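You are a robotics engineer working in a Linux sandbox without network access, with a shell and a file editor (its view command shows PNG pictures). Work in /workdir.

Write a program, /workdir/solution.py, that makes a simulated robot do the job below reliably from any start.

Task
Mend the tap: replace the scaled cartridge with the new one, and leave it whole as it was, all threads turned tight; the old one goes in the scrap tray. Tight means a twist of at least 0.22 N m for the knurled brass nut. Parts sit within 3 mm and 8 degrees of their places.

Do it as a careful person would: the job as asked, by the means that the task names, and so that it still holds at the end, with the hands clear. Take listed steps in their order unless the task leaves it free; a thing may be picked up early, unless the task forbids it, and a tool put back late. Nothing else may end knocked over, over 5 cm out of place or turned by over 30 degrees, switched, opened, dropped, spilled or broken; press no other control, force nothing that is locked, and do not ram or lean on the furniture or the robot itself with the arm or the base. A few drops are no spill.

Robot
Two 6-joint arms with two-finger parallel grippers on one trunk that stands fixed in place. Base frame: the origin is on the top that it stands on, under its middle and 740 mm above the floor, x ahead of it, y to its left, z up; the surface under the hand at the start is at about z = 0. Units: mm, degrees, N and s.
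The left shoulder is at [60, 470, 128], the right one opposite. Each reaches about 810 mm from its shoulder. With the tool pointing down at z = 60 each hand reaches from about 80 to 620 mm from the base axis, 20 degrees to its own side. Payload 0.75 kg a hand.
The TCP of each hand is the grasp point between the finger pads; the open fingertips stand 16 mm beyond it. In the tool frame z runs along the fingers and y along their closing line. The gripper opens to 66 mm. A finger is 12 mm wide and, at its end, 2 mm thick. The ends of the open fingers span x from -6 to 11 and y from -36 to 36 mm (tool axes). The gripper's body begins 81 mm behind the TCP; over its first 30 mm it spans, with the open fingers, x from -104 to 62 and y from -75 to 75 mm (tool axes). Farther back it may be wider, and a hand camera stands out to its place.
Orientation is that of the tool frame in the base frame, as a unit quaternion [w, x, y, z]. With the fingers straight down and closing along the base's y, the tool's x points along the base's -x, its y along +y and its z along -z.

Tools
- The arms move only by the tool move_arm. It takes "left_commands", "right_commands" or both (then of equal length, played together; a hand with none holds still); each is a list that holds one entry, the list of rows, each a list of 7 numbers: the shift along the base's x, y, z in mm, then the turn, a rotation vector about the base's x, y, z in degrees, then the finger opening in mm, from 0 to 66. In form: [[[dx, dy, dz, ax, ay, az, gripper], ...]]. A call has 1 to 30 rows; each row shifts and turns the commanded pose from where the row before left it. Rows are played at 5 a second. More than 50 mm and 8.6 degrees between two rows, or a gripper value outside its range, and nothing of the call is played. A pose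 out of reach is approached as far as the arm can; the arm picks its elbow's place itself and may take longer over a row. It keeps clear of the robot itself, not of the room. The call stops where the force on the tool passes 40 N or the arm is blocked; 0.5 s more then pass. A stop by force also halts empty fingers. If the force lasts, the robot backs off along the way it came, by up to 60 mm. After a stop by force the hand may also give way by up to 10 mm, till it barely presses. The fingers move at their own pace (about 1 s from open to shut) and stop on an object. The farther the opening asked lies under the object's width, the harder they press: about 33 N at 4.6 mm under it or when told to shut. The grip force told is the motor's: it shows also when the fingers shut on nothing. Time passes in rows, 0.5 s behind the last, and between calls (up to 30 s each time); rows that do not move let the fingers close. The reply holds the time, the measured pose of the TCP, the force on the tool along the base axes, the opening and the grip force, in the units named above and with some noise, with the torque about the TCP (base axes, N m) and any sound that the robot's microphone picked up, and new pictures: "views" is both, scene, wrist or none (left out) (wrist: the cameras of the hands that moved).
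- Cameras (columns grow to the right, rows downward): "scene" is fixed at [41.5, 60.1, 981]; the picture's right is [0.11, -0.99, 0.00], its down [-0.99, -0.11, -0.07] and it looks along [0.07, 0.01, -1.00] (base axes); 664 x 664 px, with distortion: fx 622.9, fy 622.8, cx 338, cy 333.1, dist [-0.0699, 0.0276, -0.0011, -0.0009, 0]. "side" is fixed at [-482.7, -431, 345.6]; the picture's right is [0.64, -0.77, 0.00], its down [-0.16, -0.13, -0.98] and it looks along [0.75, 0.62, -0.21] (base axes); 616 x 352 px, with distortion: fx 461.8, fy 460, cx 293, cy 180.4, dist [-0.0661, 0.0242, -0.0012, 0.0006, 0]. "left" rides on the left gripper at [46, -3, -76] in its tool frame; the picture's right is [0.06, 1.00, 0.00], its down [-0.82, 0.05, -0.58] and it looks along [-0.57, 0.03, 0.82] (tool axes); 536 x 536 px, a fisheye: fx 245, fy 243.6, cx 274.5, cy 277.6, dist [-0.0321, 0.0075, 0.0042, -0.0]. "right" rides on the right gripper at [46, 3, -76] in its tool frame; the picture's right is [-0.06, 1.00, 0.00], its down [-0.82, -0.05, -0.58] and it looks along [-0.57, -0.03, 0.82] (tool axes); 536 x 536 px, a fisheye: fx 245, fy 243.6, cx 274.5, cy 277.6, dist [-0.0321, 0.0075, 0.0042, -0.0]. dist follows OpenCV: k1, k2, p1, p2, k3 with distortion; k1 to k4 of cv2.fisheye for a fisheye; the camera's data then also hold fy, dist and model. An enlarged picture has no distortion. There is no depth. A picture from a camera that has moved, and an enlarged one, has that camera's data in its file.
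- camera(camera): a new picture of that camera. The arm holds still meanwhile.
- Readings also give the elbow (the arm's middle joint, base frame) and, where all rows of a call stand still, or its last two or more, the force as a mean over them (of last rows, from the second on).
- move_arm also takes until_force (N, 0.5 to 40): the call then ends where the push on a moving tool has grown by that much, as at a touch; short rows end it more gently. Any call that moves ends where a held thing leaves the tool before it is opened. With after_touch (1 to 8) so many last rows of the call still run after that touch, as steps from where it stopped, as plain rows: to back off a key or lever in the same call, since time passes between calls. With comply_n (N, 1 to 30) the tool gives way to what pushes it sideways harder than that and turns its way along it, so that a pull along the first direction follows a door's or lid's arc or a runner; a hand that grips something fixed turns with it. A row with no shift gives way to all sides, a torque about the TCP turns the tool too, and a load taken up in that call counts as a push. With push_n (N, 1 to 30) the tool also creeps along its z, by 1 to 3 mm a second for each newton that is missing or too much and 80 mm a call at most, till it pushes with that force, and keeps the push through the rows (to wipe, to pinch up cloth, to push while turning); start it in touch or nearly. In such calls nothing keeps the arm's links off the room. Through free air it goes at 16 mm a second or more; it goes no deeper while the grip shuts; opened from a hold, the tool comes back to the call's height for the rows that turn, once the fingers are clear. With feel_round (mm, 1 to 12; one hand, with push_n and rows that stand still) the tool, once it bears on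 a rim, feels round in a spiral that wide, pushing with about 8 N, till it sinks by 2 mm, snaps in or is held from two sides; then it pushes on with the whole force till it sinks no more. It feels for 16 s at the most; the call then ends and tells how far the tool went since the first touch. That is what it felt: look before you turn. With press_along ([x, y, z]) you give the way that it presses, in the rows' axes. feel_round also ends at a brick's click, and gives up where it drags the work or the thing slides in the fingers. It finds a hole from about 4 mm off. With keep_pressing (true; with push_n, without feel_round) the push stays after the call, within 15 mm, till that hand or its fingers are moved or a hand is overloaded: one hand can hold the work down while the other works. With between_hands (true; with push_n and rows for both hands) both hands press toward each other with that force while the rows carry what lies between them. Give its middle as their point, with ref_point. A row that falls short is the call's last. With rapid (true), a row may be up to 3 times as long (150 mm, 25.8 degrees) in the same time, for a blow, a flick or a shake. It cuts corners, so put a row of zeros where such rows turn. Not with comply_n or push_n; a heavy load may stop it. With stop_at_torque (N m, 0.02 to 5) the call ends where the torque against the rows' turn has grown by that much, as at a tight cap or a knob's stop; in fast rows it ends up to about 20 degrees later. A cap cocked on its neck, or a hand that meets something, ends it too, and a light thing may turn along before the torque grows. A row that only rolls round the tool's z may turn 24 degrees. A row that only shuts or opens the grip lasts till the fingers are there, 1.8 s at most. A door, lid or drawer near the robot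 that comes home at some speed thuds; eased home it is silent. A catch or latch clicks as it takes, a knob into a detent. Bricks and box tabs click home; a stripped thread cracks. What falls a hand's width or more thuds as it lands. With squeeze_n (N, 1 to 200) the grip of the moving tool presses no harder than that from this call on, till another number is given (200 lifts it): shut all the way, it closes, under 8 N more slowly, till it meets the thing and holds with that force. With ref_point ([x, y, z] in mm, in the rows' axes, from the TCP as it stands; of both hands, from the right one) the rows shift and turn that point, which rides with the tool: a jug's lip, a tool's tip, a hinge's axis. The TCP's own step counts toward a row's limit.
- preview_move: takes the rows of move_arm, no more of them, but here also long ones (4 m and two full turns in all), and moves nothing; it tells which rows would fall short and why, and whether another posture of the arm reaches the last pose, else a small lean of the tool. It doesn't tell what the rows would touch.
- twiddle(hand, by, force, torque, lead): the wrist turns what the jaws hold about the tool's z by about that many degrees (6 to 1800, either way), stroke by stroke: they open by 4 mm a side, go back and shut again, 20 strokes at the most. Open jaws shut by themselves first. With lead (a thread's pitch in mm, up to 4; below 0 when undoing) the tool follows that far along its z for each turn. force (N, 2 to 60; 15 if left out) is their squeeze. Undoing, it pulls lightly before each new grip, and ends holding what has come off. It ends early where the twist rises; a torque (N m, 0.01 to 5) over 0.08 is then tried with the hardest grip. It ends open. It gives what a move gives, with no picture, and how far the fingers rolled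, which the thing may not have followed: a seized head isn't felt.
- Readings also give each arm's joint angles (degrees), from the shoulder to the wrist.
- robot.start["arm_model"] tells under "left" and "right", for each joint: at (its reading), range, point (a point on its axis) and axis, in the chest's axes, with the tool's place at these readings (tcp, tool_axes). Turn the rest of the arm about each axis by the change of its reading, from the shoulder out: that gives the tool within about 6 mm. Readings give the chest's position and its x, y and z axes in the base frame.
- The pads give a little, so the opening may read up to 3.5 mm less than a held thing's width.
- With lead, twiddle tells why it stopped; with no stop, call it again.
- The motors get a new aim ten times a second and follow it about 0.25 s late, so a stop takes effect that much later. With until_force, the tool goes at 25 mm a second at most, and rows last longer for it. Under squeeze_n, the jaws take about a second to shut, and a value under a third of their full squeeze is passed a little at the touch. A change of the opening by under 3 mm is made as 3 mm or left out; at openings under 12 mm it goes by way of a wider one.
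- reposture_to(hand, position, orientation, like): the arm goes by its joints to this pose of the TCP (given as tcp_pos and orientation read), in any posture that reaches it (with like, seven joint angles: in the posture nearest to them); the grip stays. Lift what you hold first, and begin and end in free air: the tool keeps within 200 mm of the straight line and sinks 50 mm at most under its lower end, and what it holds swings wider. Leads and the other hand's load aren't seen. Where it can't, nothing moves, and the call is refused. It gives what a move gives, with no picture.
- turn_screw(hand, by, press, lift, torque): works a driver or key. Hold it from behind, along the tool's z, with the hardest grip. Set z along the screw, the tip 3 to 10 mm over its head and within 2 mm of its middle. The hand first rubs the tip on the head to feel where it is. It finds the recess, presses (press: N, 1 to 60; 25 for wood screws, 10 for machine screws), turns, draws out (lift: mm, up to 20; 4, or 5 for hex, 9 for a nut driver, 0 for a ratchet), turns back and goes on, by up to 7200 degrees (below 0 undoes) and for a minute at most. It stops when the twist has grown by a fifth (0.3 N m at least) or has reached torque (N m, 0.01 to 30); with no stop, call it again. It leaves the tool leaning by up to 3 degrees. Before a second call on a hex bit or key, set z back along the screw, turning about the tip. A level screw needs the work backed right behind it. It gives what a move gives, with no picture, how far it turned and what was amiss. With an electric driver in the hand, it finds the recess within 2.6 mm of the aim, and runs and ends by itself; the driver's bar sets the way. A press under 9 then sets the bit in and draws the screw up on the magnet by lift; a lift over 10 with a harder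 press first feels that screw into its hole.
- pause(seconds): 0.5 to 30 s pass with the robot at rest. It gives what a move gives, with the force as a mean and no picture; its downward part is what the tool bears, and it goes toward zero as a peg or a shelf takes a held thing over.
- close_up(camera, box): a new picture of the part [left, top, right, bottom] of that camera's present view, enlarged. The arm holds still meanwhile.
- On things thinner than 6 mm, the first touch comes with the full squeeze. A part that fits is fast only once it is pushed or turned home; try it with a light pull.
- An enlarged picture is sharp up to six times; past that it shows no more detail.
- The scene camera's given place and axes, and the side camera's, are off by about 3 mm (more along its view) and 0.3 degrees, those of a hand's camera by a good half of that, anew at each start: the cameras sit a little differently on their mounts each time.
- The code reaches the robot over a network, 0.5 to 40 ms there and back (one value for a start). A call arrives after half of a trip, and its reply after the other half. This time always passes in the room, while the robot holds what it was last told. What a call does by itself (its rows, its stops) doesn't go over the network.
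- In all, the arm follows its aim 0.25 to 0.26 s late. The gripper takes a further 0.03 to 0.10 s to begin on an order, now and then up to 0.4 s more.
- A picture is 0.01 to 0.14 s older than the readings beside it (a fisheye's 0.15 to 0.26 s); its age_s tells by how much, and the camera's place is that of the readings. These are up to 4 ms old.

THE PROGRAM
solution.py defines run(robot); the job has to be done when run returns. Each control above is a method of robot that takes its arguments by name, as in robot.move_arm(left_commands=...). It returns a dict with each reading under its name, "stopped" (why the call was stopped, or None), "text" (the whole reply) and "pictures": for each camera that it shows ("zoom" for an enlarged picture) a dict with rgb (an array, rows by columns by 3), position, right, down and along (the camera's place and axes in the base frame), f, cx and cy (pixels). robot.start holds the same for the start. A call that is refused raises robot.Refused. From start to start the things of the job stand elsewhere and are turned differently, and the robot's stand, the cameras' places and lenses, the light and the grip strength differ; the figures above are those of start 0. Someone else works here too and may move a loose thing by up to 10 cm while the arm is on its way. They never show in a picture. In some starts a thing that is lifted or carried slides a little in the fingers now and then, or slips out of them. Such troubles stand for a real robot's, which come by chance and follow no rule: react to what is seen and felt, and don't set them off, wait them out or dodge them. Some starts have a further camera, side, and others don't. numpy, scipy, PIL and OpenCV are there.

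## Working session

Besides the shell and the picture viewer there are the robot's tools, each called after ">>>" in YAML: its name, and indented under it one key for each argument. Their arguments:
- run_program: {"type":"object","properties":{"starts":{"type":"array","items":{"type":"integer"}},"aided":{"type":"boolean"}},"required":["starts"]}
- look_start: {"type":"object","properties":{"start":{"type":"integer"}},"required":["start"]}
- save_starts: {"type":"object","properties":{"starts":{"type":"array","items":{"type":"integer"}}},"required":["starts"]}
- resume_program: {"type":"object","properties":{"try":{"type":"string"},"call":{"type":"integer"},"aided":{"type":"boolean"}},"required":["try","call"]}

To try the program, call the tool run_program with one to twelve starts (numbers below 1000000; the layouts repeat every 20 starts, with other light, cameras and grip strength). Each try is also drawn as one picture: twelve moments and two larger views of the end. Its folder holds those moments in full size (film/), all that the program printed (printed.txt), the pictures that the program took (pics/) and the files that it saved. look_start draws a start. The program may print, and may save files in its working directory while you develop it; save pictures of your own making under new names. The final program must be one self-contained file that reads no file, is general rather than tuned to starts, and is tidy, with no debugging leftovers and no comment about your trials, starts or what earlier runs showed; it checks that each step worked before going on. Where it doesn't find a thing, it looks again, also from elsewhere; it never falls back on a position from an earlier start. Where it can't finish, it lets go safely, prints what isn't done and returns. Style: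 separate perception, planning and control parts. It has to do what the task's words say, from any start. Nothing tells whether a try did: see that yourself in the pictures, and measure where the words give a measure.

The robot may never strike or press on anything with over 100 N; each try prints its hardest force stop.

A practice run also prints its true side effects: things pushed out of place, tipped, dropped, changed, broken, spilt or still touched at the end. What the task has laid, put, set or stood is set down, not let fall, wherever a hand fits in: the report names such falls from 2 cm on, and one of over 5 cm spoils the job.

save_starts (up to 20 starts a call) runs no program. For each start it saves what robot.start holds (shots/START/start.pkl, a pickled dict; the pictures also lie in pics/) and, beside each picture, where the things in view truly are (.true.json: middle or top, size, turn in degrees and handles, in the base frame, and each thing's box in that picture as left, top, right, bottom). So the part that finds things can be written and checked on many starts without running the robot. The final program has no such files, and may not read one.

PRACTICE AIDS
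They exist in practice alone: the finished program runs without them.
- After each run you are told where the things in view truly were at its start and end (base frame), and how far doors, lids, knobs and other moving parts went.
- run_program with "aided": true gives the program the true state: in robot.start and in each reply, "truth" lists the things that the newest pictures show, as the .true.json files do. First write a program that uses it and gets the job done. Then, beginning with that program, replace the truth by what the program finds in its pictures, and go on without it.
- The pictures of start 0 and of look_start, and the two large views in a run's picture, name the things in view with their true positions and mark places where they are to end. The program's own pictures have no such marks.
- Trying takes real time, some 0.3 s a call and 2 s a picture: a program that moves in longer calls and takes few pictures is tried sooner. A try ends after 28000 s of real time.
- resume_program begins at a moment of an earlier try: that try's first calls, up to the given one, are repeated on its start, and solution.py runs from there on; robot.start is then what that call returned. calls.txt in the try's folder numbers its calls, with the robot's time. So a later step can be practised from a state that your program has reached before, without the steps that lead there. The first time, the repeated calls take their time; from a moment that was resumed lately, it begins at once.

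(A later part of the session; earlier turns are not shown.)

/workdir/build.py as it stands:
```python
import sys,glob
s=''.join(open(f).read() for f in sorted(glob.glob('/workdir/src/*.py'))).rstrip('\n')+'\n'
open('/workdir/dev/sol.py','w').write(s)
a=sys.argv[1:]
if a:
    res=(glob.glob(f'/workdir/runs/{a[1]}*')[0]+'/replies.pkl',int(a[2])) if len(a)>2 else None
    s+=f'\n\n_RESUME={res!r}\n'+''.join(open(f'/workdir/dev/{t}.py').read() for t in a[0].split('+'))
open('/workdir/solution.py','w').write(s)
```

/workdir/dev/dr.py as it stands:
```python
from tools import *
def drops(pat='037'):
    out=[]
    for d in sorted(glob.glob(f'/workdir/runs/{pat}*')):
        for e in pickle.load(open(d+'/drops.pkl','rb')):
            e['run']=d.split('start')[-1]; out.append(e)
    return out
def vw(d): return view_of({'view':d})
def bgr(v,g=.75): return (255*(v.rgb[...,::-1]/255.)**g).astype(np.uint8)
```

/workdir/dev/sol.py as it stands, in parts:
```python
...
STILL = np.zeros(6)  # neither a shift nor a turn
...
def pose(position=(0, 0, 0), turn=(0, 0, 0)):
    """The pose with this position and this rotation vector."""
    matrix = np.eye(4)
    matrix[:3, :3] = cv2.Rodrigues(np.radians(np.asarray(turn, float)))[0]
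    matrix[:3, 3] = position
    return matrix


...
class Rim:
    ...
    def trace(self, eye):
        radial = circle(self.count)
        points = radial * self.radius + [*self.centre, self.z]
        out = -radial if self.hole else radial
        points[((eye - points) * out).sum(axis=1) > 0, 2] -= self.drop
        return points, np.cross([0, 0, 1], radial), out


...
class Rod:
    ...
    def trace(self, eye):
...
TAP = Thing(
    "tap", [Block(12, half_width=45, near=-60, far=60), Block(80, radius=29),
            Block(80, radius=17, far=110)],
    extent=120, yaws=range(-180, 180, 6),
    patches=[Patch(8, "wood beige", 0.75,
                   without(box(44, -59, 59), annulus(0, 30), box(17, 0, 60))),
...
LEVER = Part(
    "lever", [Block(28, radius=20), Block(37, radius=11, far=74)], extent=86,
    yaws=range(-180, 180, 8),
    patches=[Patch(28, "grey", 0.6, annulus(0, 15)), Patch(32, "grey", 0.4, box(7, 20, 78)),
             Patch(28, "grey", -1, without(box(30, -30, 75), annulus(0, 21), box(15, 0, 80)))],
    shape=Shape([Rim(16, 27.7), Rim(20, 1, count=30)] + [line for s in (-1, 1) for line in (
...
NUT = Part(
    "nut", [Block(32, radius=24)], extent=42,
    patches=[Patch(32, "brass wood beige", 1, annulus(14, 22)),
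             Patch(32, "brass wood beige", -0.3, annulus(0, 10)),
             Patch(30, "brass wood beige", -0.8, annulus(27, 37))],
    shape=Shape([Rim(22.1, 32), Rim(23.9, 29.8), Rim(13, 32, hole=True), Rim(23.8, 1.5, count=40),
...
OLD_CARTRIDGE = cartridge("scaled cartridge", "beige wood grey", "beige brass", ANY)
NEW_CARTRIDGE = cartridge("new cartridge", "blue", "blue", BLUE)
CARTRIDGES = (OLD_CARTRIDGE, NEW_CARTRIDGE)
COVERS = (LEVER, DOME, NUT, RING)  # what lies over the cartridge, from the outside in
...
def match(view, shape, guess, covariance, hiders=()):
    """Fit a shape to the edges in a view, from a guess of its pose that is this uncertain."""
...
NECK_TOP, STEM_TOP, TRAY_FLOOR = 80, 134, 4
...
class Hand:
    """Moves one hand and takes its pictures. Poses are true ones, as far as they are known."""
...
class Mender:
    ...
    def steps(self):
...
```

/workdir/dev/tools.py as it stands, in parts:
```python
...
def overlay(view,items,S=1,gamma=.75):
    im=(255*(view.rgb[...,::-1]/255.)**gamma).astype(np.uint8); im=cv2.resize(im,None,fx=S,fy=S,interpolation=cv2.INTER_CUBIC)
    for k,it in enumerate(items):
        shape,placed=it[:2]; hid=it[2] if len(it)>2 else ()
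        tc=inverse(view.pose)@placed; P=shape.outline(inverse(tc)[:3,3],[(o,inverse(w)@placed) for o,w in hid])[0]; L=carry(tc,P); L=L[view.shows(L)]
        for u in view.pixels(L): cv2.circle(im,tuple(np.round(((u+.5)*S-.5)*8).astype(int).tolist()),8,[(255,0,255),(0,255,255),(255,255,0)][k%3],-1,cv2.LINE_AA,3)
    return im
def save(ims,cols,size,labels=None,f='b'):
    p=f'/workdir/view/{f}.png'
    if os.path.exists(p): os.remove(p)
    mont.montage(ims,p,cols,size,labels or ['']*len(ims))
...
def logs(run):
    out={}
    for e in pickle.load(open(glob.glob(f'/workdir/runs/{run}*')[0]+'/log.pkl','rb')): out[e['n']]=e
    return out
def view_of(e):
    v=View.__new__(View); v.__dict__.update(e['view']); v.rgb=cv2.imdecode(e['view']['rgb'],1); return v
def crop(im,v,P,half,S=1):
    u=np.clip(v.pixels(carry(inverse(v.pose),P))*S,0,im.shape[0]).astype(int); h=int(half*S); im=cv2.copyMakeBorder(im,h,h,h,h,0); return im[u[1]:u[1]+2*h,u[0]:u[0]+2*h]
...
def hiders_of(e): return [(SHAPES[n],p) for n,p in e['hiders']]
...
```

```bash
cd /workdir; awk '/#115 t/{f=1} f' runs/068_start211/log.txt | cut -c1-150 | head -30; grep "^c29[0-9]\|^c30[0-3]" runs/068_start211/trace.txt | cut -c1-150
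```

```text
   #115 t575 !! likeness new cartridge at [184.8 -82.3  20. ] s0.32 mid[186.3 -86.8  17.6] t93
    c290 t575 !! swing_in right NONE
    c290 t575 !! swing_in left NONE
    c290 t575 !! swing_in right NONE
    c290 t575 !! swing_in left NONE
    c290 t575 !! swing_in right NONE
    c290 t575 !! swing_in left NONE
    c293 t607 !! swing_in right [230.8 -61.1  24.5] y-0 lean0
    c295 settle x1 [230.  -62.2  24.8] y-0 o0.0 M0.04 miss [ 0.8  1.1 -0.3 -0.  -0.1  0.4]
  the new cartridge was hemmed in and has been pushed
    c299 set_fingers[0.0] x1 [174.4 -92.9 123.2] y0 o0.0 M0.05
    c301 set_fingers[20.0] x1 [175.4 -92.9 126.9] y0 o20.0 M0.05
   #116 t642 !! likeness new cartridge at [121.7 -93.8  20. ] s0.35 mid[ 121.2 -104.5   18.4] t87
    c311 t664 !! swing_in right [ 121.1 -104.9   21. ] y33 lean47
   #117 t664 match new cartridge s0.63 [151.8 -89.1  13.2] y-145.0 t88.6 d[ 3.8  3.5  0.4 -1.8  1.1  0. ]
    c314 settle x2 [ 123.4 -109.3   60.5] y33 o57.1 M0.03 miss [-0.3  0.2  1.2  0.6 -0.4 -0.2]
    c316 settle x1 [ 122.7 -108.1   24.2] y33 o57.1 M0.01 miss [ 0.4 -1.   0.5  0.4  0.5  0. ]
    c318 set_fingers[0.0] x1 [ 121.8 -107.6   16.6] y34 o33.1 M-0.07
    c324 t690 !! swing_in right [  82.2 -118.6   35.1] y40 lean39 left1
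    c327 touch_down x2 [  83.8 -116.8   38.5] y40 o33.1 M-0.04 under [  82.2 -118.     3.4]
    c331 set_fingers[53.1] x1 [  84.1 -117.9   38.7] y40 o53.1 M0.03 under [  82.4 -119.3    3.6]
   #118 t725 !! likeness new cartridge at [  81.8 -110.5   20. ] s0.31 mid[  83.3 -118.5   34.8] t0
   #119 t744 search new cartridge (None,25) s0.82 [  83.6 -119.4    0. ] y-0.0 t0.0
   #120 t744 match new cartridge s0.48 [  84.  -117.2   -2.3] y-46.7 t0.8 d[-1.3  1.9 -2.3  0.4  0.7  0.3]
   #121 t744 match new cartridge s0.68 [  84.4 -117.8   -1.6] y6.5 t0.2 d[ 0.3  1.8 -1.6  0.2 -0.1 23.5]
   #122 t744 match new cartridge s0.67 [  84.3 -117.8   -1.5] y-83.1 t0.2 d[-1.4  1.1 -1.5  0.2  0.2 -6.1]
   #123 t746 search new cartridge (None,25) s0.82 [  84.4 -119.2   -1.6] y-0.0 t0.0
   #124 t746 match new cartridge s0.71 [  84.3 -117.9   -1.4] y8.7 t0.3 d[ 0.1  1.3  0.2  0.2 -0.2  2.2]
   #125 t746 match new cartridge s0.72 [  84.3 -117.9   -1.4] y9.3 t0.3 d[  0.7   1.1   0.1   0.2  -0.2 -27.1]
   #126 t746 match new cartridge s0.69 [  84.3 -117.9   -1.4] y7.0 t0.2 d[-0.6  1.1  0.2  0.2 -0.  30.6]
c291 t606.1 r n28 [  51.5   22.   -35.1   -5.1    0.4 -181. ] w0  -> [231.3 -61.1 123.5] F[-2.8 -4.5 -1.3] Mz0.06 o0.0  
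c293 t607.3 r n3 [-0.2 -1.2  5.1  1.  -0.4 -0.4] w0  -> [233.  -59.6 123.2] F[2.2 5.7 0.6] Mz0.06 o0.0  
c294 t610.6 r n14 [  -1.    -2.1 -102.    -1.3    0.6   -0. ] w0  -> [232.4 -63.7  31. ] F[-0.3  0.7  1.6] Mz-0.06 o0.0  
c295 t611.8 r n3 [ -3.7  -0.1 -10.   -0.3   0.1  -0.2] w0  -> [230.9 -63.6  22.6] F[ 0.5 -0.1  3.1] Mz0.04 o0.0  
c296 t616.4 r n20 [-59.8 -32.    7.4   0.7  -0.6   0.4] w0  -> [172.2 -98.1  20.7] F[ 2.5  4.5 -1.7] Mz0.1 o0.0  
c297 t617.7 r n4 [ 8.5  5.4 -3.2 -0.3  0.   0.2] w0  -> [175.2 -93.   22. ] F[-2.7 -4.5  0.7] Mz-0.05 o0.0  
c298 t620.0 r n9 [ -1.3  -1.6 109.    1.   -0.1   0.3] w0  -> [174.3 -93.5 122.3] F[ 0.6 -0.2 -3.5] Mz0.04 o0.0  
c299 t621.0 r n2 [0. 0. 0. 0. 0. 0.] w0  -> [174.4 -93.4 122.5] F[-0.9  0.2 -2.4] Mz0.05 o0.0  
c300 t621.7 r n1 [0.  0.  2.5 0.  0.  0. ] w0  -> [174.3 -93.4 125. ] F[ 0.2  0.4 -3.2] Mz0.04 o0.0  
c301 t623.0 r n2 [0. 0. 0. 0. 0. 0.] w20  -> [175.4 -93.4 126.1] F[ 1.6  2.4 -2. ] Mz0.05 o20.0  
c302 t625.0 r n7 [-1.1 -2.4 63.5  0.   0.1  0.4] w20  -> [175.1 -93.1 189. ] F[-0.1  0.6 -2.5] Mz-0.02 o20.0  
c303 t630.1 r n23 [  93.1 -376.8  124.5    0.7   -0.8    0.7] w66  -> [ 267.1 -468.6  323.7] F[-3.2  0.5 -2.8] Mz0.01 o66.1  
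```

```bash
cd /workdir; cp -r src src_v56; python - <<'EOF'
import glob,re,collections
C=collections.Counter()
for d in sorted(glob.glob('runs/0[4-6]*')):
    try: L=open(d+'/log.txt').read().splitlines(); T=open(d+'/trace.txt').read().splitlines()
    except: continue
    if any('forced' in l for l in L) or d[5:8] in('048','058','059','063','064','067','068'): continue
    step=None
    for l in L:
        if not l.startswith(' '): step=l
        m=re.match(r'\s+c(\d+) t.* !! stopped in row (\d+).*left the tool',l)
        if m:
            t=[x for x in T if x.startswith(f'c{m[1]} ')][0]
            print(d[5:],step[:24],'row',m[2],t.split(' stopped')[0][5:130].replace('  ',' ').split('F[')[0],t.split(' stopped')[0].split()[-1])
EOF
```

```text
041_start13 take off the dome cover row 16 69.4 l n16 [ 47.2 207.1 -134.2  0.5  1.2  28.1] w0 -> [325.2 304.6 74.2]  o0.0
041_start25 take off the ring row 7 t203.0 l n16 [ -65.5 161.4 -131.4  1.2  2.2  52.3] w0 -> [235.6 174.3 122.1]  o0.0
041_start34 fit the nut row 11 t395.3 l n20 [ 30.5 -261.4 135.3  -0.7  -0.8  69.8] w0 -> [258.6 127.4 120.8]  o0.0
046_start73 take off the ring row 7 t195.8 l n21 [ 45.7 327.3 -131.7  -0.1  1.  48.5] w0 -> [288.1 191.9 119.3]  o0.0
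049_start82 fit the nut row 13 t427.2 l n13 [ 141.9  71.9 -132.1  0.8  -0.  14.9] w0 -> [403.4 121.7 66.7]  o0.0
052_start105 put the scaled cartridge row 7 t209.7 l n8 [ 0.5 -0.9 59.3 -1.5 -0.8 -0.3] w0 -> [270.4 101.2 174.3]  o0.0
054_start116 take off the nut row 5 t164.3 l n10 [-2.  1.7 60.3 -0.4 -0.5 0.4] w0 -> [271.9 49.8 151.9]  o1.3
054_start116 fit the new cartridge row 8 t370.7 l n24 [ 109.3 110.9  86.   5.9  -4. -128.3] w0 -> [202.5 -18. 113.8]  o0.0
054_start123 fit the nut row 15 t370.0 l n18 [ -90.2 -183.3 134.2  -3.3  6.1  65.2] w0 -> [231.1 124.6 176. ]  o0.0
056_start143 take off the dome cover row 13 71.3 l n13 [-144.5  18.2 -127.4  0.6  0.5 -20.7] w0 -> [ 73.5 110.  76.3]  o0.0
057_start155 fit the nut row 13 t410.5 l n15 [ -70.8 -155.6 132.3  -1.7  -0.3  30.5] w0 -> [229.3 67.6 171.9]  o0.0
057_start156 take off the ring row 5 t206.3 l n15 [ -3.2 214.8 -130.3  -0.   0.4  19.7] w0 -> [269.2 114.1 146.8]  o0.0
057_start156 put the scaled cartridge row 5 t450.9 r n11 [ 41.8 -174.1  41.4  -0.2  0.4 -10. ] w0 -> [ 167. -121.1 141.2]  o0.0
060_start166 put the scaled cartridge row 8 t213.7 l n8 [ 0.2 -1.2 57.6 -1.8 -0.4 -0. ] w0 -> [127.7 109.7 172.8]  o0.0
061_start176 fit the new cartridge row 11 t303.1 r n11 [-172.2 -33.9  10.3  0.2  0.3  18.5] w0 -> [165.7 -65.9 113.7]  o0.0
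066_start204 fit the ring row 6 t391.2 l n7 [ 1.7 -0.3 -35.5  1.1  0.4  0. ] w0 -> [224.7 55.1 149.3]  o9.6
066_start211 fit the new cartridge row 5 t441.6 l n13 [ 71.4 112.1 84.9 -0.8  1.3 41. ] w0 -> [130.2 -17.3 135. ]  o0.0
066_start211 fit the new cartridge row 12 t521.2 l n12 [60.5 89.5 83.4 -0.6 0.8 32.3] w0 -> [172.8 45.3 188.1]  o0.0
```

```bash
cd /workdir; cat > dev/drop2.py <<'EOF'

# forced drops while a part is lowered onto the tap (practice only)
_DROP={}; _M={}
_send=Hand.send
def _dropping_send(self,steps,**options):
    part=self.load
    if not part or self.width>0 or options or part not in _DROP: return _send(self,steps,**options)
    tap=_M['m'].bench.places[TAP]
    path=self.pose[:3,3]+np.cumsum(np.array(steps)[:,:3],axis=0)
    under=path[:,2]-self.held[2,3]; r=np.linalg.norm(path[:,:2]-tap[:2,3],axis=1)
    low=part.seat+part.entry+4; high=(NECK_TOP if part in CARTRIDGES else STEM_TOP)+20
    u=_DROP[part]
    far=np.flatnonzero((r<12)&(under<low+u*(high-low))) if u<1 else np.flatnonzero(r<(u-1)*120+10)
    if not len(far): return _send(self,steps,**options)
    k=int(far[0]); del _DROP[part]
    rows=[[*map(float,s),0.0 if i<k else min(part.width+14,66.)] for i,s in enumerate([*steps[:k+1],STILL,STILL])]
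    self.robot.move_arm(**{f"{self.side}_commands":[rows]})
    _send(self,[STILL]*3); print(f"    c{_ST['calls']} !! forced drop of {part.name} u{u:.2f}: the held thing left the tool")
    return f'forced {part.name} {u:.2f}'
Hand.send=_dropping_send
_attempt=Mender.attempt; _PLAN={}
def _att(self,step):
    if not _PLAN:
        rng=np.random.default_rng(int(self.scout.robot.start['pictures']['scene']['rgb'].astype(int).sum())); _PLAN['i']=-1; _M['m']=self
        _PLAN['d']={int(i):rng.uniform(0,1.3) for i in rng.choice(np.arange(6,11),3,replace=False)}
    _PLAN['i']+=1; i=_PLAN['i']; _DROP.clear()
    if i in _PLAN['d']: _DROP[[0,*COVERS,OLD_CARTRIDGE,NEW_CARTRIDGE,*COVERS[::-1]][i]]=_PLAN['d'][i]
    return _attempt(self,step)
Mender.attempt=_att
ATTEMPTS=5
EOF
python build.py dbg+drop2
```

```text
(no output)
```

>>> run_program:
  starts: [0,1,2,3,6,7,8,10]

```text
start 0: the program ran to its end; ended at 489 s after 303 calls; force stops 0; side effects: none; picture: runs/069_start0/film.png
truly, at the start (base frame, mm): cartridge middle [201.0, -24.0, 43.0], turned 81.0 degrees; chrome dome cover middle [121.0, 50.0, 87.0], turned -180.0 degrees; chrome tap lever middle [121.0, 82.0, 135.0], turned -180.0 degrees; scrap tray top [183.0, -117.0, 4.0], turned -2.0 degrees; tap leaflet middle [416.0, 16.0, 133.0], turned -100.0 degrees; scrap tray middle [183.0, -117.0, 15.0], turned -2.0 degrees
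truly, at the end (base frame, mm): cartridge middle [121.0, 49.0, 91.0], turned -179.0 degrees; red clamp ring middle [120.0, 50.0, 94.0], turned -20.0 degrees; knurled brass nut middle [117.0, 50.0, 95.0], turned 68.0 degrees; chrome dome cover middle [41.0, 218.0, 29.0], turned 171.0 degrees; chrome tap lever middle [230.0, 169.0, 18.0], turned -160.0 degrees; scaled cartridge middle [182.0, -120.0, 47.0], turned 159.0 degrees; scrap tray top [183.0, -117.0, 4.0], turned -2.0 degrees
  the left arm stopped: forced ring 1.12
  the left arm stopped: forced nut 0.63
  the left arm stopped: stopped in row 10 (left hand): the held thing left the tool; the commanded pose is now the measured one
  the nut does not show on the tap
  the nut does not show on the tap
  the nut does not show on the tap
Stopped: it went wrong again and again. Not done: fit the nut; fit the dome cover; fit the lever; move the hands clear.

start 1: the program ran to its end; ended at 2002 s after 671 calls; force stops 1, the hardest at 56 N; side effects: none; picture: runs/069_start1/film.png
truly, at the start (base frame, mm): cartridge middle [251.0, -23.0, 43.0], turned 18.0 degrees; chrome dome cover middle [121.0, 0.0, 87.0], turned -180.0 degrees; chrome tap lever middle [121.0, 32.0, 135.0], turned -180.0 degrees; scrap tray top [68.0, -247.0, 4.0], turned -55.0 degrees; tap leaflet middle [428.0, 90.0, 133.0], turned -96.0 degrees; scrap tray middle [68.0, -247.0, 15.0], turned -55.0 degrees
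truly, at the end (base frame, mm): cartridge middle [121.0, -1.0, 91.0], turned 176.0 degrees; red clamp ring middle [121.0, 0.0, 94.0], turned -178.0 degrees; knurled brass nut middle [121.0, 0.0, 88.0], turned -130.0 degrees; chrome dome cover middle [121.0, 0.0, 87.0], turned -171.0 degrees; chrome tap lever middle [193.0, 229.0, 16.0], turned -152.0 degrees; scaled cartridge middle [69.0, -251.0, 47.0], turned 180.0 degrees; scrap tray top [68.0, -247.0, 4.0], turned -55.0 degrees; scrap tray middle [68.0, -247.0, 15.0], turned -55.0 degrees
  the left arm stopped: forced ring 0.33
  the left arm stopped: forced nut 0.58
  the left arm stopped: stopped in row 6 (left hand): the held thing left the tool; the commanded pose is now the measured one
  the left arm stopped: forced lever 0.79
  the left arm stopped: stopped in row 22 (left hand): the force on the tool passed its limit at 56 N (the readings are from after the stop); the commanded pose is now the measured one
  the left arm stopped: stopped in row 6 (left hand): the held thing left the tool; the commanded pose is now the measured one
  the left arm stopped: stopped in row 7 (left hand): the held thing left the tool; the commanded pose is now the measured one
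Stopped: the lever is nowhere to be seen. Not done: fit the lever; move the hands clear.

start 2: the program ran to its end; ended at 771 s after 477 calls; force stops 0; side effects: none; picture: runs/069_start2/film.png
truly, at the start (base frame, mm): cartridge middle [120.0, -122.0, 43.0], turned -86.0 degrees; chrome dome cover middle [271.0, 50.0, 87.0], turned -180.0 degrees; chrome tap lever middle [271.0, 82.0, 135.0], turned -180.0 degrees; scrap tray top [248.0, -272.0, 4.0], turned -91.0 degrees; scrap tray middle [248.0, -272.0, 15.0], turned -91.0 degrees; tap leaflet middle [577.0, 22.0, 133.0], turned -102.0 degrees
truly, at the end (base frame, mm): cartridge middle [271.0, 49.0, 91.0], turned -180.0 degrees; chrome dome cover middle [271.0, 50.0, 87.0], turned -180.0 degrees; chrome tap lever middle [271.0, 82.0, 135.0], turned -179.0 degrees; scaled cartridge middle [246.0, -276.0, 47.0], turned 141.0 degrees; scrap tray top [248.0, -272.0, 4.0], turned -91.0 degrees; scrap tray middle [248.0, -272.0, 15.0], turned -91.0 degrees
  the left arm stopped: forced ring 1.14
  the left arm stopped: forced nut 0.32
  the left arm stopped: forced lever 0.18
The tap is mended.

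start 3: the program ran to its end; ended at 1174 s after 594 calls; force stops 0; side effects: none; picture: runs/069_start3/film.png
truly, at the start (base frame, mm): cartridge middle [189.0, -22.0, 43.0], turned 65.0 degrees; chrome dome cover middle [221.0, 100.0, 87.0], turned -180.0 degrees; chrome tap lever middle [221.0, 132.0, 135.0], turned 180.0 degrees; scrap tray top [258.0, -172.0, 4.0], turned -111.0 degrees; tap leaflet middle [522.0, 313.0, 133.0], turned -108.0 degrees; scrap tray middle [258.0, -172.0, 15.0], turned -111.0 degrees
truly, at the end (base frame, mm): cartridge middle [221.0, 99.0, 91.0], turned -178.0 degrees; chrome dome cover middle [221.0, 100.0, 87.0], turned 179.0 degrees; chrome tap lever middle [221.0, 132.0, 135.0], turned -180.0 degrees; scaled cartridge middle [255.0, -178.0, 47.0], turned 149.0 degrees; scrap tray top [258.0, -172.0, 4.0], turned -111.0 degrees; tap leaflet middle [522.0, 313.0, 133.0], turned -108.0 degrees; scrap tray middle [258.0, -172.0, 15.0], turned -111.0 degrees
  the left arm stopped: forced new cartridge 0.43
  the left arm stopped: forced ring 0.23
  the left arm stopped: forced lever 0.96
The tap is mended.

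start 6: the program ran to its end; ended at 1150 s after 572 calls; force stops 0; side effects: none; picture: runs/069_start6/film.png
truly, at the start (base frame, mm): cartridge middle [158.0, -1.0, 43.0], turned -128.0 degrees; chrome dome cover middle [121.0, 100.0, 87.0], turned -180.0 degrees; chrome tap lever middle [121.0, 132.0, 135.0], turned 180.0 degrees; scrap tray top [123.0, -162.0, 4.0], turned -89.0 degrees; tap leaflet middle [460.0, 332.0, 133.0], turned -69.0 degrees
truly, at the end (base frame, mm): cartridge middle [121.0, 98.0, 91.0], turned 179.0 degrees; chrome dome cover middle [121.0, 100.0, 87.0], turned -179.0 degrees; chrome tap lever middle [120.0, 132.0, 135.0], turned -178.0 degrees; scaled cartridge middle [125.0, -162.0, 47.0], turned 170.0 degrees; scrap tray top [123.0, -162.0, 4.0], turned -89.0 degrees; tap leaflet middle [460.0, 332.0, 133.0], turned -69.0 degrees
  the left arm stopped: forced new cartridge 0.47
  the left arm stopped: forced ring 0.64
  the lever does not stand where it was
  the left arm stopped: forced lever 0.13
The tap is mended.

start 7: the program ran to its end; ended at 686 s after 417 calls; force stops 0; side effects: none; picture: runs/069_start7/film.png
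truly, at the start (base frame, mm): cartridge middle [194.0, -145.0, 43.0], turned 36.0 degrees; chrome dome cover middle [221.0, 0.0, 87.0], turned -180.0 degrees; chrome tap lever middle [221.0, 32.0, 135.0], turned 180.0 degrees; scrap tray top [224.0, -308.0, 4.0], turned -108.0 degrees; tap leaflet middle [441.0, 103.0, 133.0], turned -108.0 degrees; scrap tray middle [224.0, -308.0, 15.0], turned -108.0 degrees
truly, at the end (base frame, mm): cartridge middle [221.0, -2.0, 91.0], turned -177.0 degrees; chrome dome cover middle [221.0, 0.0, 87.0], turned 177.0 degrees; chrome tap lever middle [221.0, 32.0, 136.0], turned 179.0 degrees; scaled cartridge middle [222.0, -307.0, 47.0], turned 130.0 degrees; scrap tray top [224.0, -308.0, 4.0], turned -108.0 degrees; scrap tray middle [224.0, -308.0, 15.0], turned -108.0 degrees
  the right arm stopped: forced new cartridge 0.67
  the left arm stopped: forced ring 0.26
  the ring is not between the fingers as it should be
  the left arm stopped: forced nut 0.79
The tap is mended.

start 8: the program ran to its end; ended at 650 s after 256 calls; force stops 0; side effects: none; picture: runs/069_start8/film.png
truly, at the start (base frame, mm): cartridge middle [149.0, 88.0, 43.0], turned -117.0 degrees; chrome dome cover middle [271.0, 100.0, 87.0], turned -180.0 degrees; chrome tap lever middle [271.0, 132.0, 135.0], turned -180.0 degrees; scrap tray top [267.0, -133.0, 4.0], turned -81.0 degrees; tap leaflet middle [495.0, 309.0, 133.0], turned -90.0 degrees; scrap tray middle [267.0, -133.0, 15.0], turned -81.0 degrees
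truly, at the end (base frame, mm): cartridge middle [149.0, 88.0, 43.0], turned -117.0 degrees; red clamp ring middle [353.0, 219.0, 4.0], turned 79.0 degrees; knurled brass nut middle [71.0, 181.0, 16.0], turned -103.0 degrees; chrome dome cover middle [294.0, 319.0, 29.0], turned -150.0 degrees; chrome tap lever middle [176.0, 253.0, 18.0], turned 169.0 degrees; scaled cartridge middle [261.0, -164.0, 22.0], turned -14.0 degrees; scrap tray top [267.0, -133.0, 4.0], turned -81.0 degrees; tap leaflet middle [495.0, 309.0, 133.0], turned -90.0 degrees
  the right arm stopped: stopped in row 10 (right hand): the held thing left the tool; the commanded pose is now the measured one
Stopped: the scaled cartridge is nowhere to be seen. Not done: put the scaled cartridge into the scrap tray; fit the new cartridge; fit the ring; fit the nut; fit the dome cover; fit the lever; move the hands clear.

start 10: the program ran to its end; ended at 1001 s after 512 calls; force stops 0; side effects: none; picture: runs/069_start10/film.png
truly, at the start (base frame, mm): cartridge middle [302.0, 137.0, 43.0], turned 23.0 degrees; chrome dome cover middle [171.0, 100.0, 87.0], turned -180.0 degrees; chrome tap lever middle [171.0, 132.0, 135.0], turned 180.0 degrees; scrap tray top [116.0, -171.0, 4.0], turned 125.0 degrees; tap leaflet middle [464.0, 115.0, 133.0], turned -90.0 degrees
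truly, at the end (base frame, mm): cartridge middle [171.0, 99.0, 91.0], turned 179.0 degrees; chrome dome cover middle [171.0, 100.0, 87.0], turned -179.0 degrees; chrome tap lever middle [171.0, 132.0, 135.0], turned -180.0 degrees; scaled cartridge middle [115.0, -176.0, 47.0], turned 170.0 degrees; scrap tray top [116.0, -171.0, 4.0], turned 125.0 degrees
  the left arm stopped: forced new cartridge 0.36
  the left arm stopped: forced ring 0.90
  the left arm stopped: forced lever 0.41
The tap is mended.
```

```bash
cd /workdir; awk '/left the tool/{f=1} f' runs/069_start8/log.txt | cut -c1-150 | head -12; echo; awk '/forced nut/{f=1} f' runs/069_start0/log.txt | cut -c1-130 | awk '!/match nut s0\.[0-4]/' | head -32; cd dev; cat > c9.py <<'EOF'
from dr import *
ims=[]
L=logs('069_start8'); E=[e for e in L.values() if e['kind']=='likeness']
for e in E[:2]:
    for v in e['views']: ims.append(overlay(vw(v),[(OLD_CARTRIDGE.contour,e['pose'])]))
L=logs('069_start0'); E=[e for e in L.values() if e['kind']=='match' and e['name']=='nut' and e['by'] in('see_on_tap',)]
for e in E[-4:-2]: ims.append(overlay(view_of(e),[(NUT.shape,e['pose'],hiders_of(e))]))
save(ims,3,400)
EOF
python c9.py
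```

```text
    c174 t274.3 !! stopped in row 10 (right hand): the held thing left the tool; the commanded pose is now the measured one / None {}
  the right arm stopped: stopped in row 10 (right hand): the held thing left the tool; the commanded pose is now the measured one
    c175 set_fingers[0.0] x1 [ 275.3 -122.6  142.7] y60 o0.0 M0.01 under [ 275.9 -121.3   61.7]
    c177 set_fingers[20.0] x1 [ 275.3 -124.   142.8] y60 o20.0 M0.03 under [ 276.  -123.2   61.8]
   #89 t295 !! likeness scaled cartridge at [ 275.3 -142.6   20. ] s0.07 mid[ 267.8 -157.6   20. ] t89
   #90 t326 !! likeness scaled cartridge at [347.3 257.4  20. ] s0.00 mid[360.5 223.9  16. ] t161
   #91 t350 !! likeness scaled cartridge at [279.6 100.9 100. ] s0.04 mid[256.9 106.4  82.7] t65
   #92 t376 !! likeness scaled cartridge at [ 75.3 213.4  20. ] s0.10 mid[ 82.  197.1  53.9] t167
   #93 t412 !! likeness scaled cartridge at [263.3 -46.6  20. ] s-0.10 mid[226.5 -78.9  29.7] t155
   #94 t463 !! likeness scaled cartridge at [-72.7 -54.6  20. ] s0.00 mid[-70.5 -28.9  54.5] t155
   #95 t510 !! likeness scaled cartridge at [-40.7 -66.6  20. ] s-0.03 mid[-47.7 -32.9  28.1] t145
   #96 t555 !! likeness scaled cartridge at [431.3  93.4  20. ] s-0.08 mid[423.8 126.1  55.6] t178

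  the left arm stopped: forced nut 0.63
    c258 set_fingers[0.0] x1 [118.9  51.1 164.5] y54 o0.0 M-0.05 under [118.8  52.1 138.5]
    c260 set_fingers[20.0] x1 [118.5  52.7 164.6] y54 o20.0 M-0.03 under [118.4  53.9 138.7]
   #92 t432 match nut s0.79 [119.9  51.1  75.3] y0.1 t0.1 d[-0.2 -0.2  3.3  0.   0.1 -0. ]
   #93 t435 match nut s0.85 [120.2  51.3  76.1] y0.1 t0.1 d[ 0.3  0.2  0.8  0.1 -0.1  0. ]
    c268 settle x3 [119.6  51.6 168.2] y-127 o66.1 M0.08 miss [ 0.6 -0.3 -0.2 -0.2 -0.   0.3]
    c270 settle x1 [120.5  52.  103.1] y-127 o66.1 M0.00 miss [-0.3 -0.7  0.   0.2 -0.2 -0. ]
    c271 set_fingers[0.0] x1 [120.5  51.9 101.5] y-127 o45.4 M0.08 under [120.4  51.9  74.5]
    c273 t447.4 !! stopped in row 10 (left hand): the held thing left the tool; the commanded pose is now the measured one / None 
  the left arm stopped: stopped in row 10 (left hand): the held thing left the tool; the commanded pose is now the measured one
    c274 set_fingers[0.0] x1 [121.2  52.  175.8] y-127 o0.0 M0.03 under [121.2  51.9 148.8]
    c276 set_fingers[20.0] x1 [121.   53.4 175.7] y-127 o20.0 M-0.01 under [121.   53.5 148.7]
   #95 t454 match nut s0.79 [118.7  51.3  78. ] y0.4 t10.8 d[ -1.5  -0.    6.    2.4 -10.5   0. ]
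   #96 t454 match nut s0.82 [120.2  53.1  80.5] y0.7 t14.2 d[  0.    1.8   3.5   4.8 -13.4  -0.1]
   #99 t457 match nut s0.51 [119.6  51.8  81.3] y0.2 t9.2 d[-0.5  0.5  4.3  0.2 -9.2 -0. ]
   #100 t457 match nut s0.51 [119.7  51.7  81.3] y0.2 t9.3 d[-0.4  0.5 -0.7  0.1 -9.3  0. ]
   #101 t457 match nut s0.51 [119.7  51.8  81.4] y0.1 t9.2 d[-0.4  0.5 -5.6  0.2 -9.2 -0. ]
   #102 t457 match nut s0.52 [119.7  51.9  81.5] y0.1 t9.2 d[ -0.4   0.6 -10.5   0.3  -9.2  -0. ]
  the nut does not show on the tap
    c282 set_fingers[66.0] x1 [121.8  51.5 165.6] y-127 o65.7 M0.07
    c284 set_fingers[85.7] x1 [121.6  52.6 166.2] y-127 o65.7 M0.05
   #105 t464 match nut s0.68 [117.  50.  76.] y0.1 t7.8 d[-3.1 -1.3  4.   0.2 -7.8 -0.1]
   #106 t464 match nut s0.85 [120.1  52.5  79.8] y0.3 t14.0 d[ -0.1   1.2   2.8   3.4 -13.6  -0.2]
   #109 t467 match nut s0.51 [119.5  51.7  81.5] y0.1 t9.0 d[-0.6  0.4  4.5 -0.  -9.  -0. ]
   #110 t467 match nut s0.50 [119.5  51.8  81.5] y0.1 t9.1 d[-0.6  0.5 -0.5  0.  -9.1 -0. ]
   #111 t467 match nut s0.51 [119.6  51.8  81.6] y0.1 t9.1 d[-0.6  0.5 -5.4 -0.  -9.1 -0. ]
   #112 t467 match nut s0.50 [119.6  51.9  81.7] y0.1 t9.1 d[ -0.5   0.6 -10.3   0.3  -9.1  -0. ]
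  the nut does not show on the tap
    c290 set_fingers[66.0] x1 [120.7  51.1 167.3] y-127 o65.7 M0.02
    c292 set_fingers[85.7] x1 [120.6  52.3 167.7] y-127 o65.7 M0.05
   #115 t474 match nut s0.76 [118.2  50.9  77.6] y0.3 t10.1 d[-1.9 -0.3  5.6  1.7 -9.9 -0. ]
   #116 t474 match nut s0.83 [120.1  53.1  80.6] y0.6 t14.2 d[ -0.    1.8   3.6   4.7 -13.5  -0.1]
```

View /workdir/view/b.png

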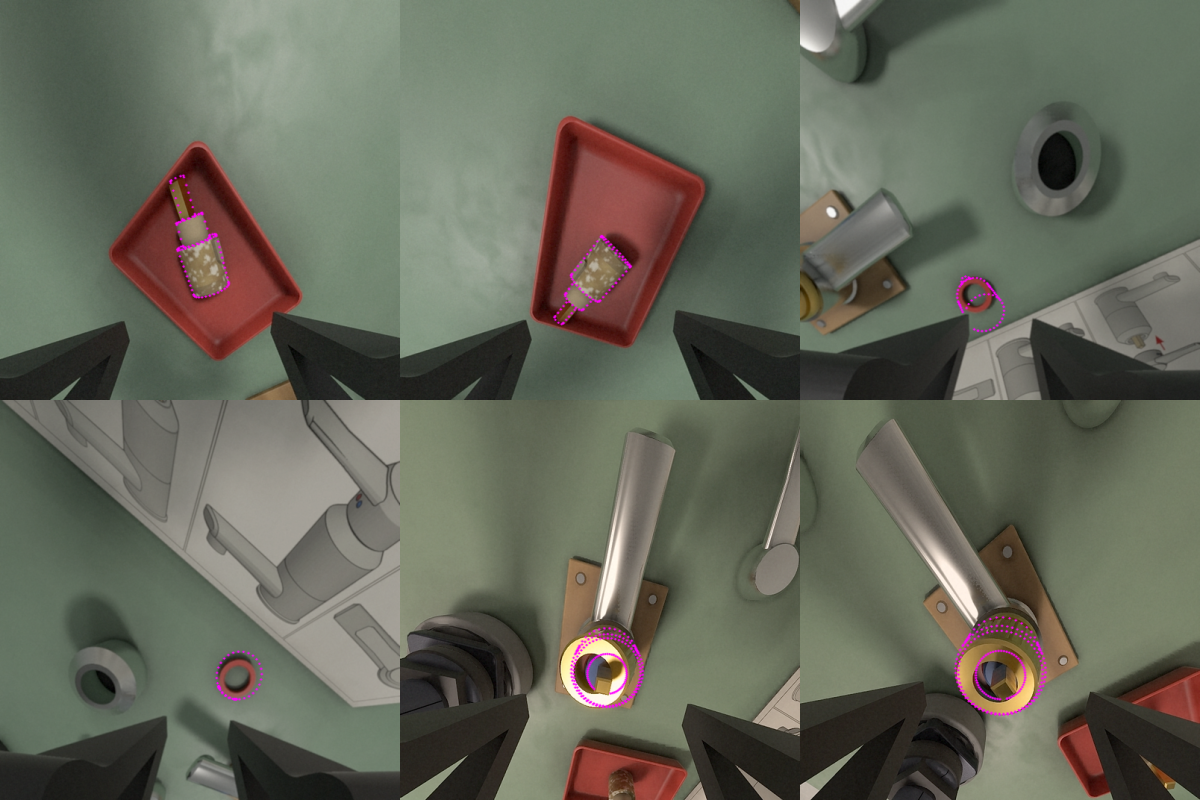

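```bash
cd /workdir; awk '/forced lever/{f=1} f' runs/069_start1/log.txt | cut -c1-140 | awk '!/match lever s0\.[0-4]/' | grep -v "settle\|cal \|match BOARD\|match tap" | head -48
```

```text
  the left arm stopped: forced lever 0.79
    c393 set_fingers[0.0] x1 [111.2   0.  166.4] y-89 o0.0 M-0.06 under [110.7   2.1 149.9]
    c395 set_fingers[20.0] x1 [111.7   0.2 168.8] y-89 o20.1 M-0.06 under [111.2   2.3 152.2]
   #107 t670 !! likeness lever at [  7.2 140.   20. ] s0.42 mid[  2.7 126.   11.3] t171
    c407 t705 !! swing_in left [ -2.6 117.4  23.8] y152 lean42
   #108 t705 match lever s0.62 [  0.1 116.9  27.5] y-12.2 t173.3 d[-0.5  1.4 -0.6  3.  -0.5 -0.5]
    c415 set_fingers[0.0] x1 [ -0.8 118.4  23. ] y152 o38.8 M0.01
    c421 t740 !! swing_in left [194.6 175.1  21. ] y-40 lean52 left88
    c424 touch_down x2 [193.4 174.   23.3] y-40 o38.8 M-0.00 under [191.2 175.9  20.6]
    c428 set_fingers[58.8] x1 [193.6 175.6  23. ] y-40 o58.7 M-0.00 under [191.4 177.4  20.4]
   #109 t774 !! likeness lever at [198.9 163.1  20. ] s0.14 mid[192.7 153.3  21.9] t82
   #110 t820 !! likeness lever at [250.9 -12.9  20. ] s-0.03 mid[209.9  53.8  71. ] t80
   #111 t864 !! likeness lever at [111.7   2.1 100. ] s0.14 mid[113.4  10.1 122.8] t16
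   #112 t912 !! likeness lever at [-57.1 -64.9  20. ] s0.07 mid[-23.8 -31.7  25.5] t40
   #113 t955 !! likeness lever at [78.9 95.1 20. ] s0.05 mid[120.9  68.3  24.6] t103
   #114 t1002 !! likeness lever at [ 10.9 387.1  20. ] s0.07 mid[ 25.4 379.8  10.7] t176
   #115 t1062 !! likeness lever at [-57.1  63.1  20. ] s0.08 mid[-42.8  29.3  34.5] t45
   #116 t1099 !! likeness lever at [418.9 363.1  20. ] s-0.02 mid[477.2 299.3  41.8] t57
    c492 t1151.8 !! stopped in row 22 (left hand): the force on the tool passed its limit at 56 N (the readings are from after the stop); th
  the left arm stopped: stopped in row 22 (left hand): the force on the tool passed its limit at 56 N (the readings are from after the stop)
    c493 set_fingers[58.8] x1 [520.3 427.7 101.1] y1 o58.7 M0.07
    c495 set_fingers[78.7] x1 [520.4 427.7 101.1] y1 o65.6 M0.04
   #117 t1172 !! likeness lever at [198.9 163.1  20. ] s0.15 mid[191.2 154.8  18.6] t92
   #118 t1219 !! likeness lever at [250.9 -12.9  20. ] s-0.05 mid[321.9  33.1  41.6] t91
   #119 t1262 !! likeness lever at [111.7   2.1 100. ] s0.14 mid[111.7  15.6 138.8] t17
   #120 t1310 !! likeness lever at [-57.1 -68.9  20. ] s0.06 mid[-23.1 -30.9  16.8] t157
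    c526 t1350 !! swing_in left [193.8 162.8  32. ] y-39 lean32
    c533 set_fingers[0.0] x1 [194.1 162.7  29.6] y-39 o37.7 M-0.00
    c534 t1360.2 !! stopped in row 6 (left hand): the held thing left the tool; the commanded pose is now the measured one / None {}
  the left arm stopped: stopped in row 6 (left hand): the held thing left the tool; the commanded pose is now the measured one
    c535 set_fingers[0.0] x1 [194.9 163.8  71. ] y-39 o0.0 M0.03
    c537 set_fingers[20.0] x1 [194.5 164.5  71.6] y-39 o20.1 M0.01
   #122 t1385 !! likeness lever at [191.2 150.8  20. ] s0.44 mid[188.4 155.8  13.3] t171
    c549 t1420 !! swing_in left [196.  164.3  25.3] y166 lean51
   #123 t1420 match lever s0.71 [197.3 164.   33.3] y150.3 t173.2 d[ 4.4  0.2 -4.6  2.2 -0.3  0.9]
    c555 set_fingers[0.0] x1 [199.9 162.8  29.5] y167 o39.4 M0.03
    c556 t1429.9 !! stopped in row 7 (left hand): the held thing left the tool; the commanded pose is now the measured one / None {}
  the left arm stopped: stopped in row 7 (left hand): the held thing left the tool; the commanded pose is now the measured one
    c557 set_fingers[0.0] x1 [201.6 163.3  76.6] y167 o0.0 M-0.01
    c559 set_fingers[20.0] x1 [201.3 163.5  77.1] y167 o20.1 M-0.01
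   #124 t1459 !! likeness lever at [196.4 135.8  20. ] s0.45 mid[194.4 145.8  12.3] t170
    c572 t1495 !! swing_in left [197.8 153.8  24.9] y-68 lean35
   #125 t1495 match lever s0.67 [197.6 155.7  31.7] y172.5 t171.7 d[ 0.4  1.6 -4.1  1.4  3.9 -0. ]
    c578 set_fingers[0.0] x1 [198.9 153.8  26.4] y-69 o38.6 M0.03
    c584 t1527 !! swing_in left [167.8 188.   20.4] y140 lean52 left88
    c587 touch_down x2 [167.1 189.5  26. ] y140 o36.6 M0.08 under [169.2 187.7  23.3]
    c591 set_fingers[56.6] x1 [167.1 190.7  26.6] y140 o56.4 M0.02 under [169.2 189.   23.9]
   #126 t1565 !! likeness lever at [171.1 209.7  20. ] s0.12 mid[167.3 210.   21.1] t12
```

```bash
cd /workdir; awk '/#126 t/{f=1} f' runs/069_start1/log.txt | cut -c1-140 | grep "likeness" | head -3; cd dev; cat > c9.py <<'EOF'
from dr import *
ims=[]
L=logs('069_start1')
for n in (109,117,126):
    e=L[n]
    for v in e['views']:
        v=vw(v); ims.append(crop(overlay(v,[(LEVER.contour,e['pose'])],2),v,e['point'],130,2))
save(ims,3,400)
EOF
python c9.py
```

```text
   #126 t1565 !! likeness lever at [171.1 209.7  20. ] s0.12 mid[167.3 210.   21.1] t12
   #127 t1606 !! likeness lever at [251.1 -14.3  20. ] s-0.03 mid[317.1 -10.3  38.5] t74
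   #128 t1654 !! likeness lever at [111.7   2.1 100. ] s0.13 mid[110.9  16.6 138.2] t22
```

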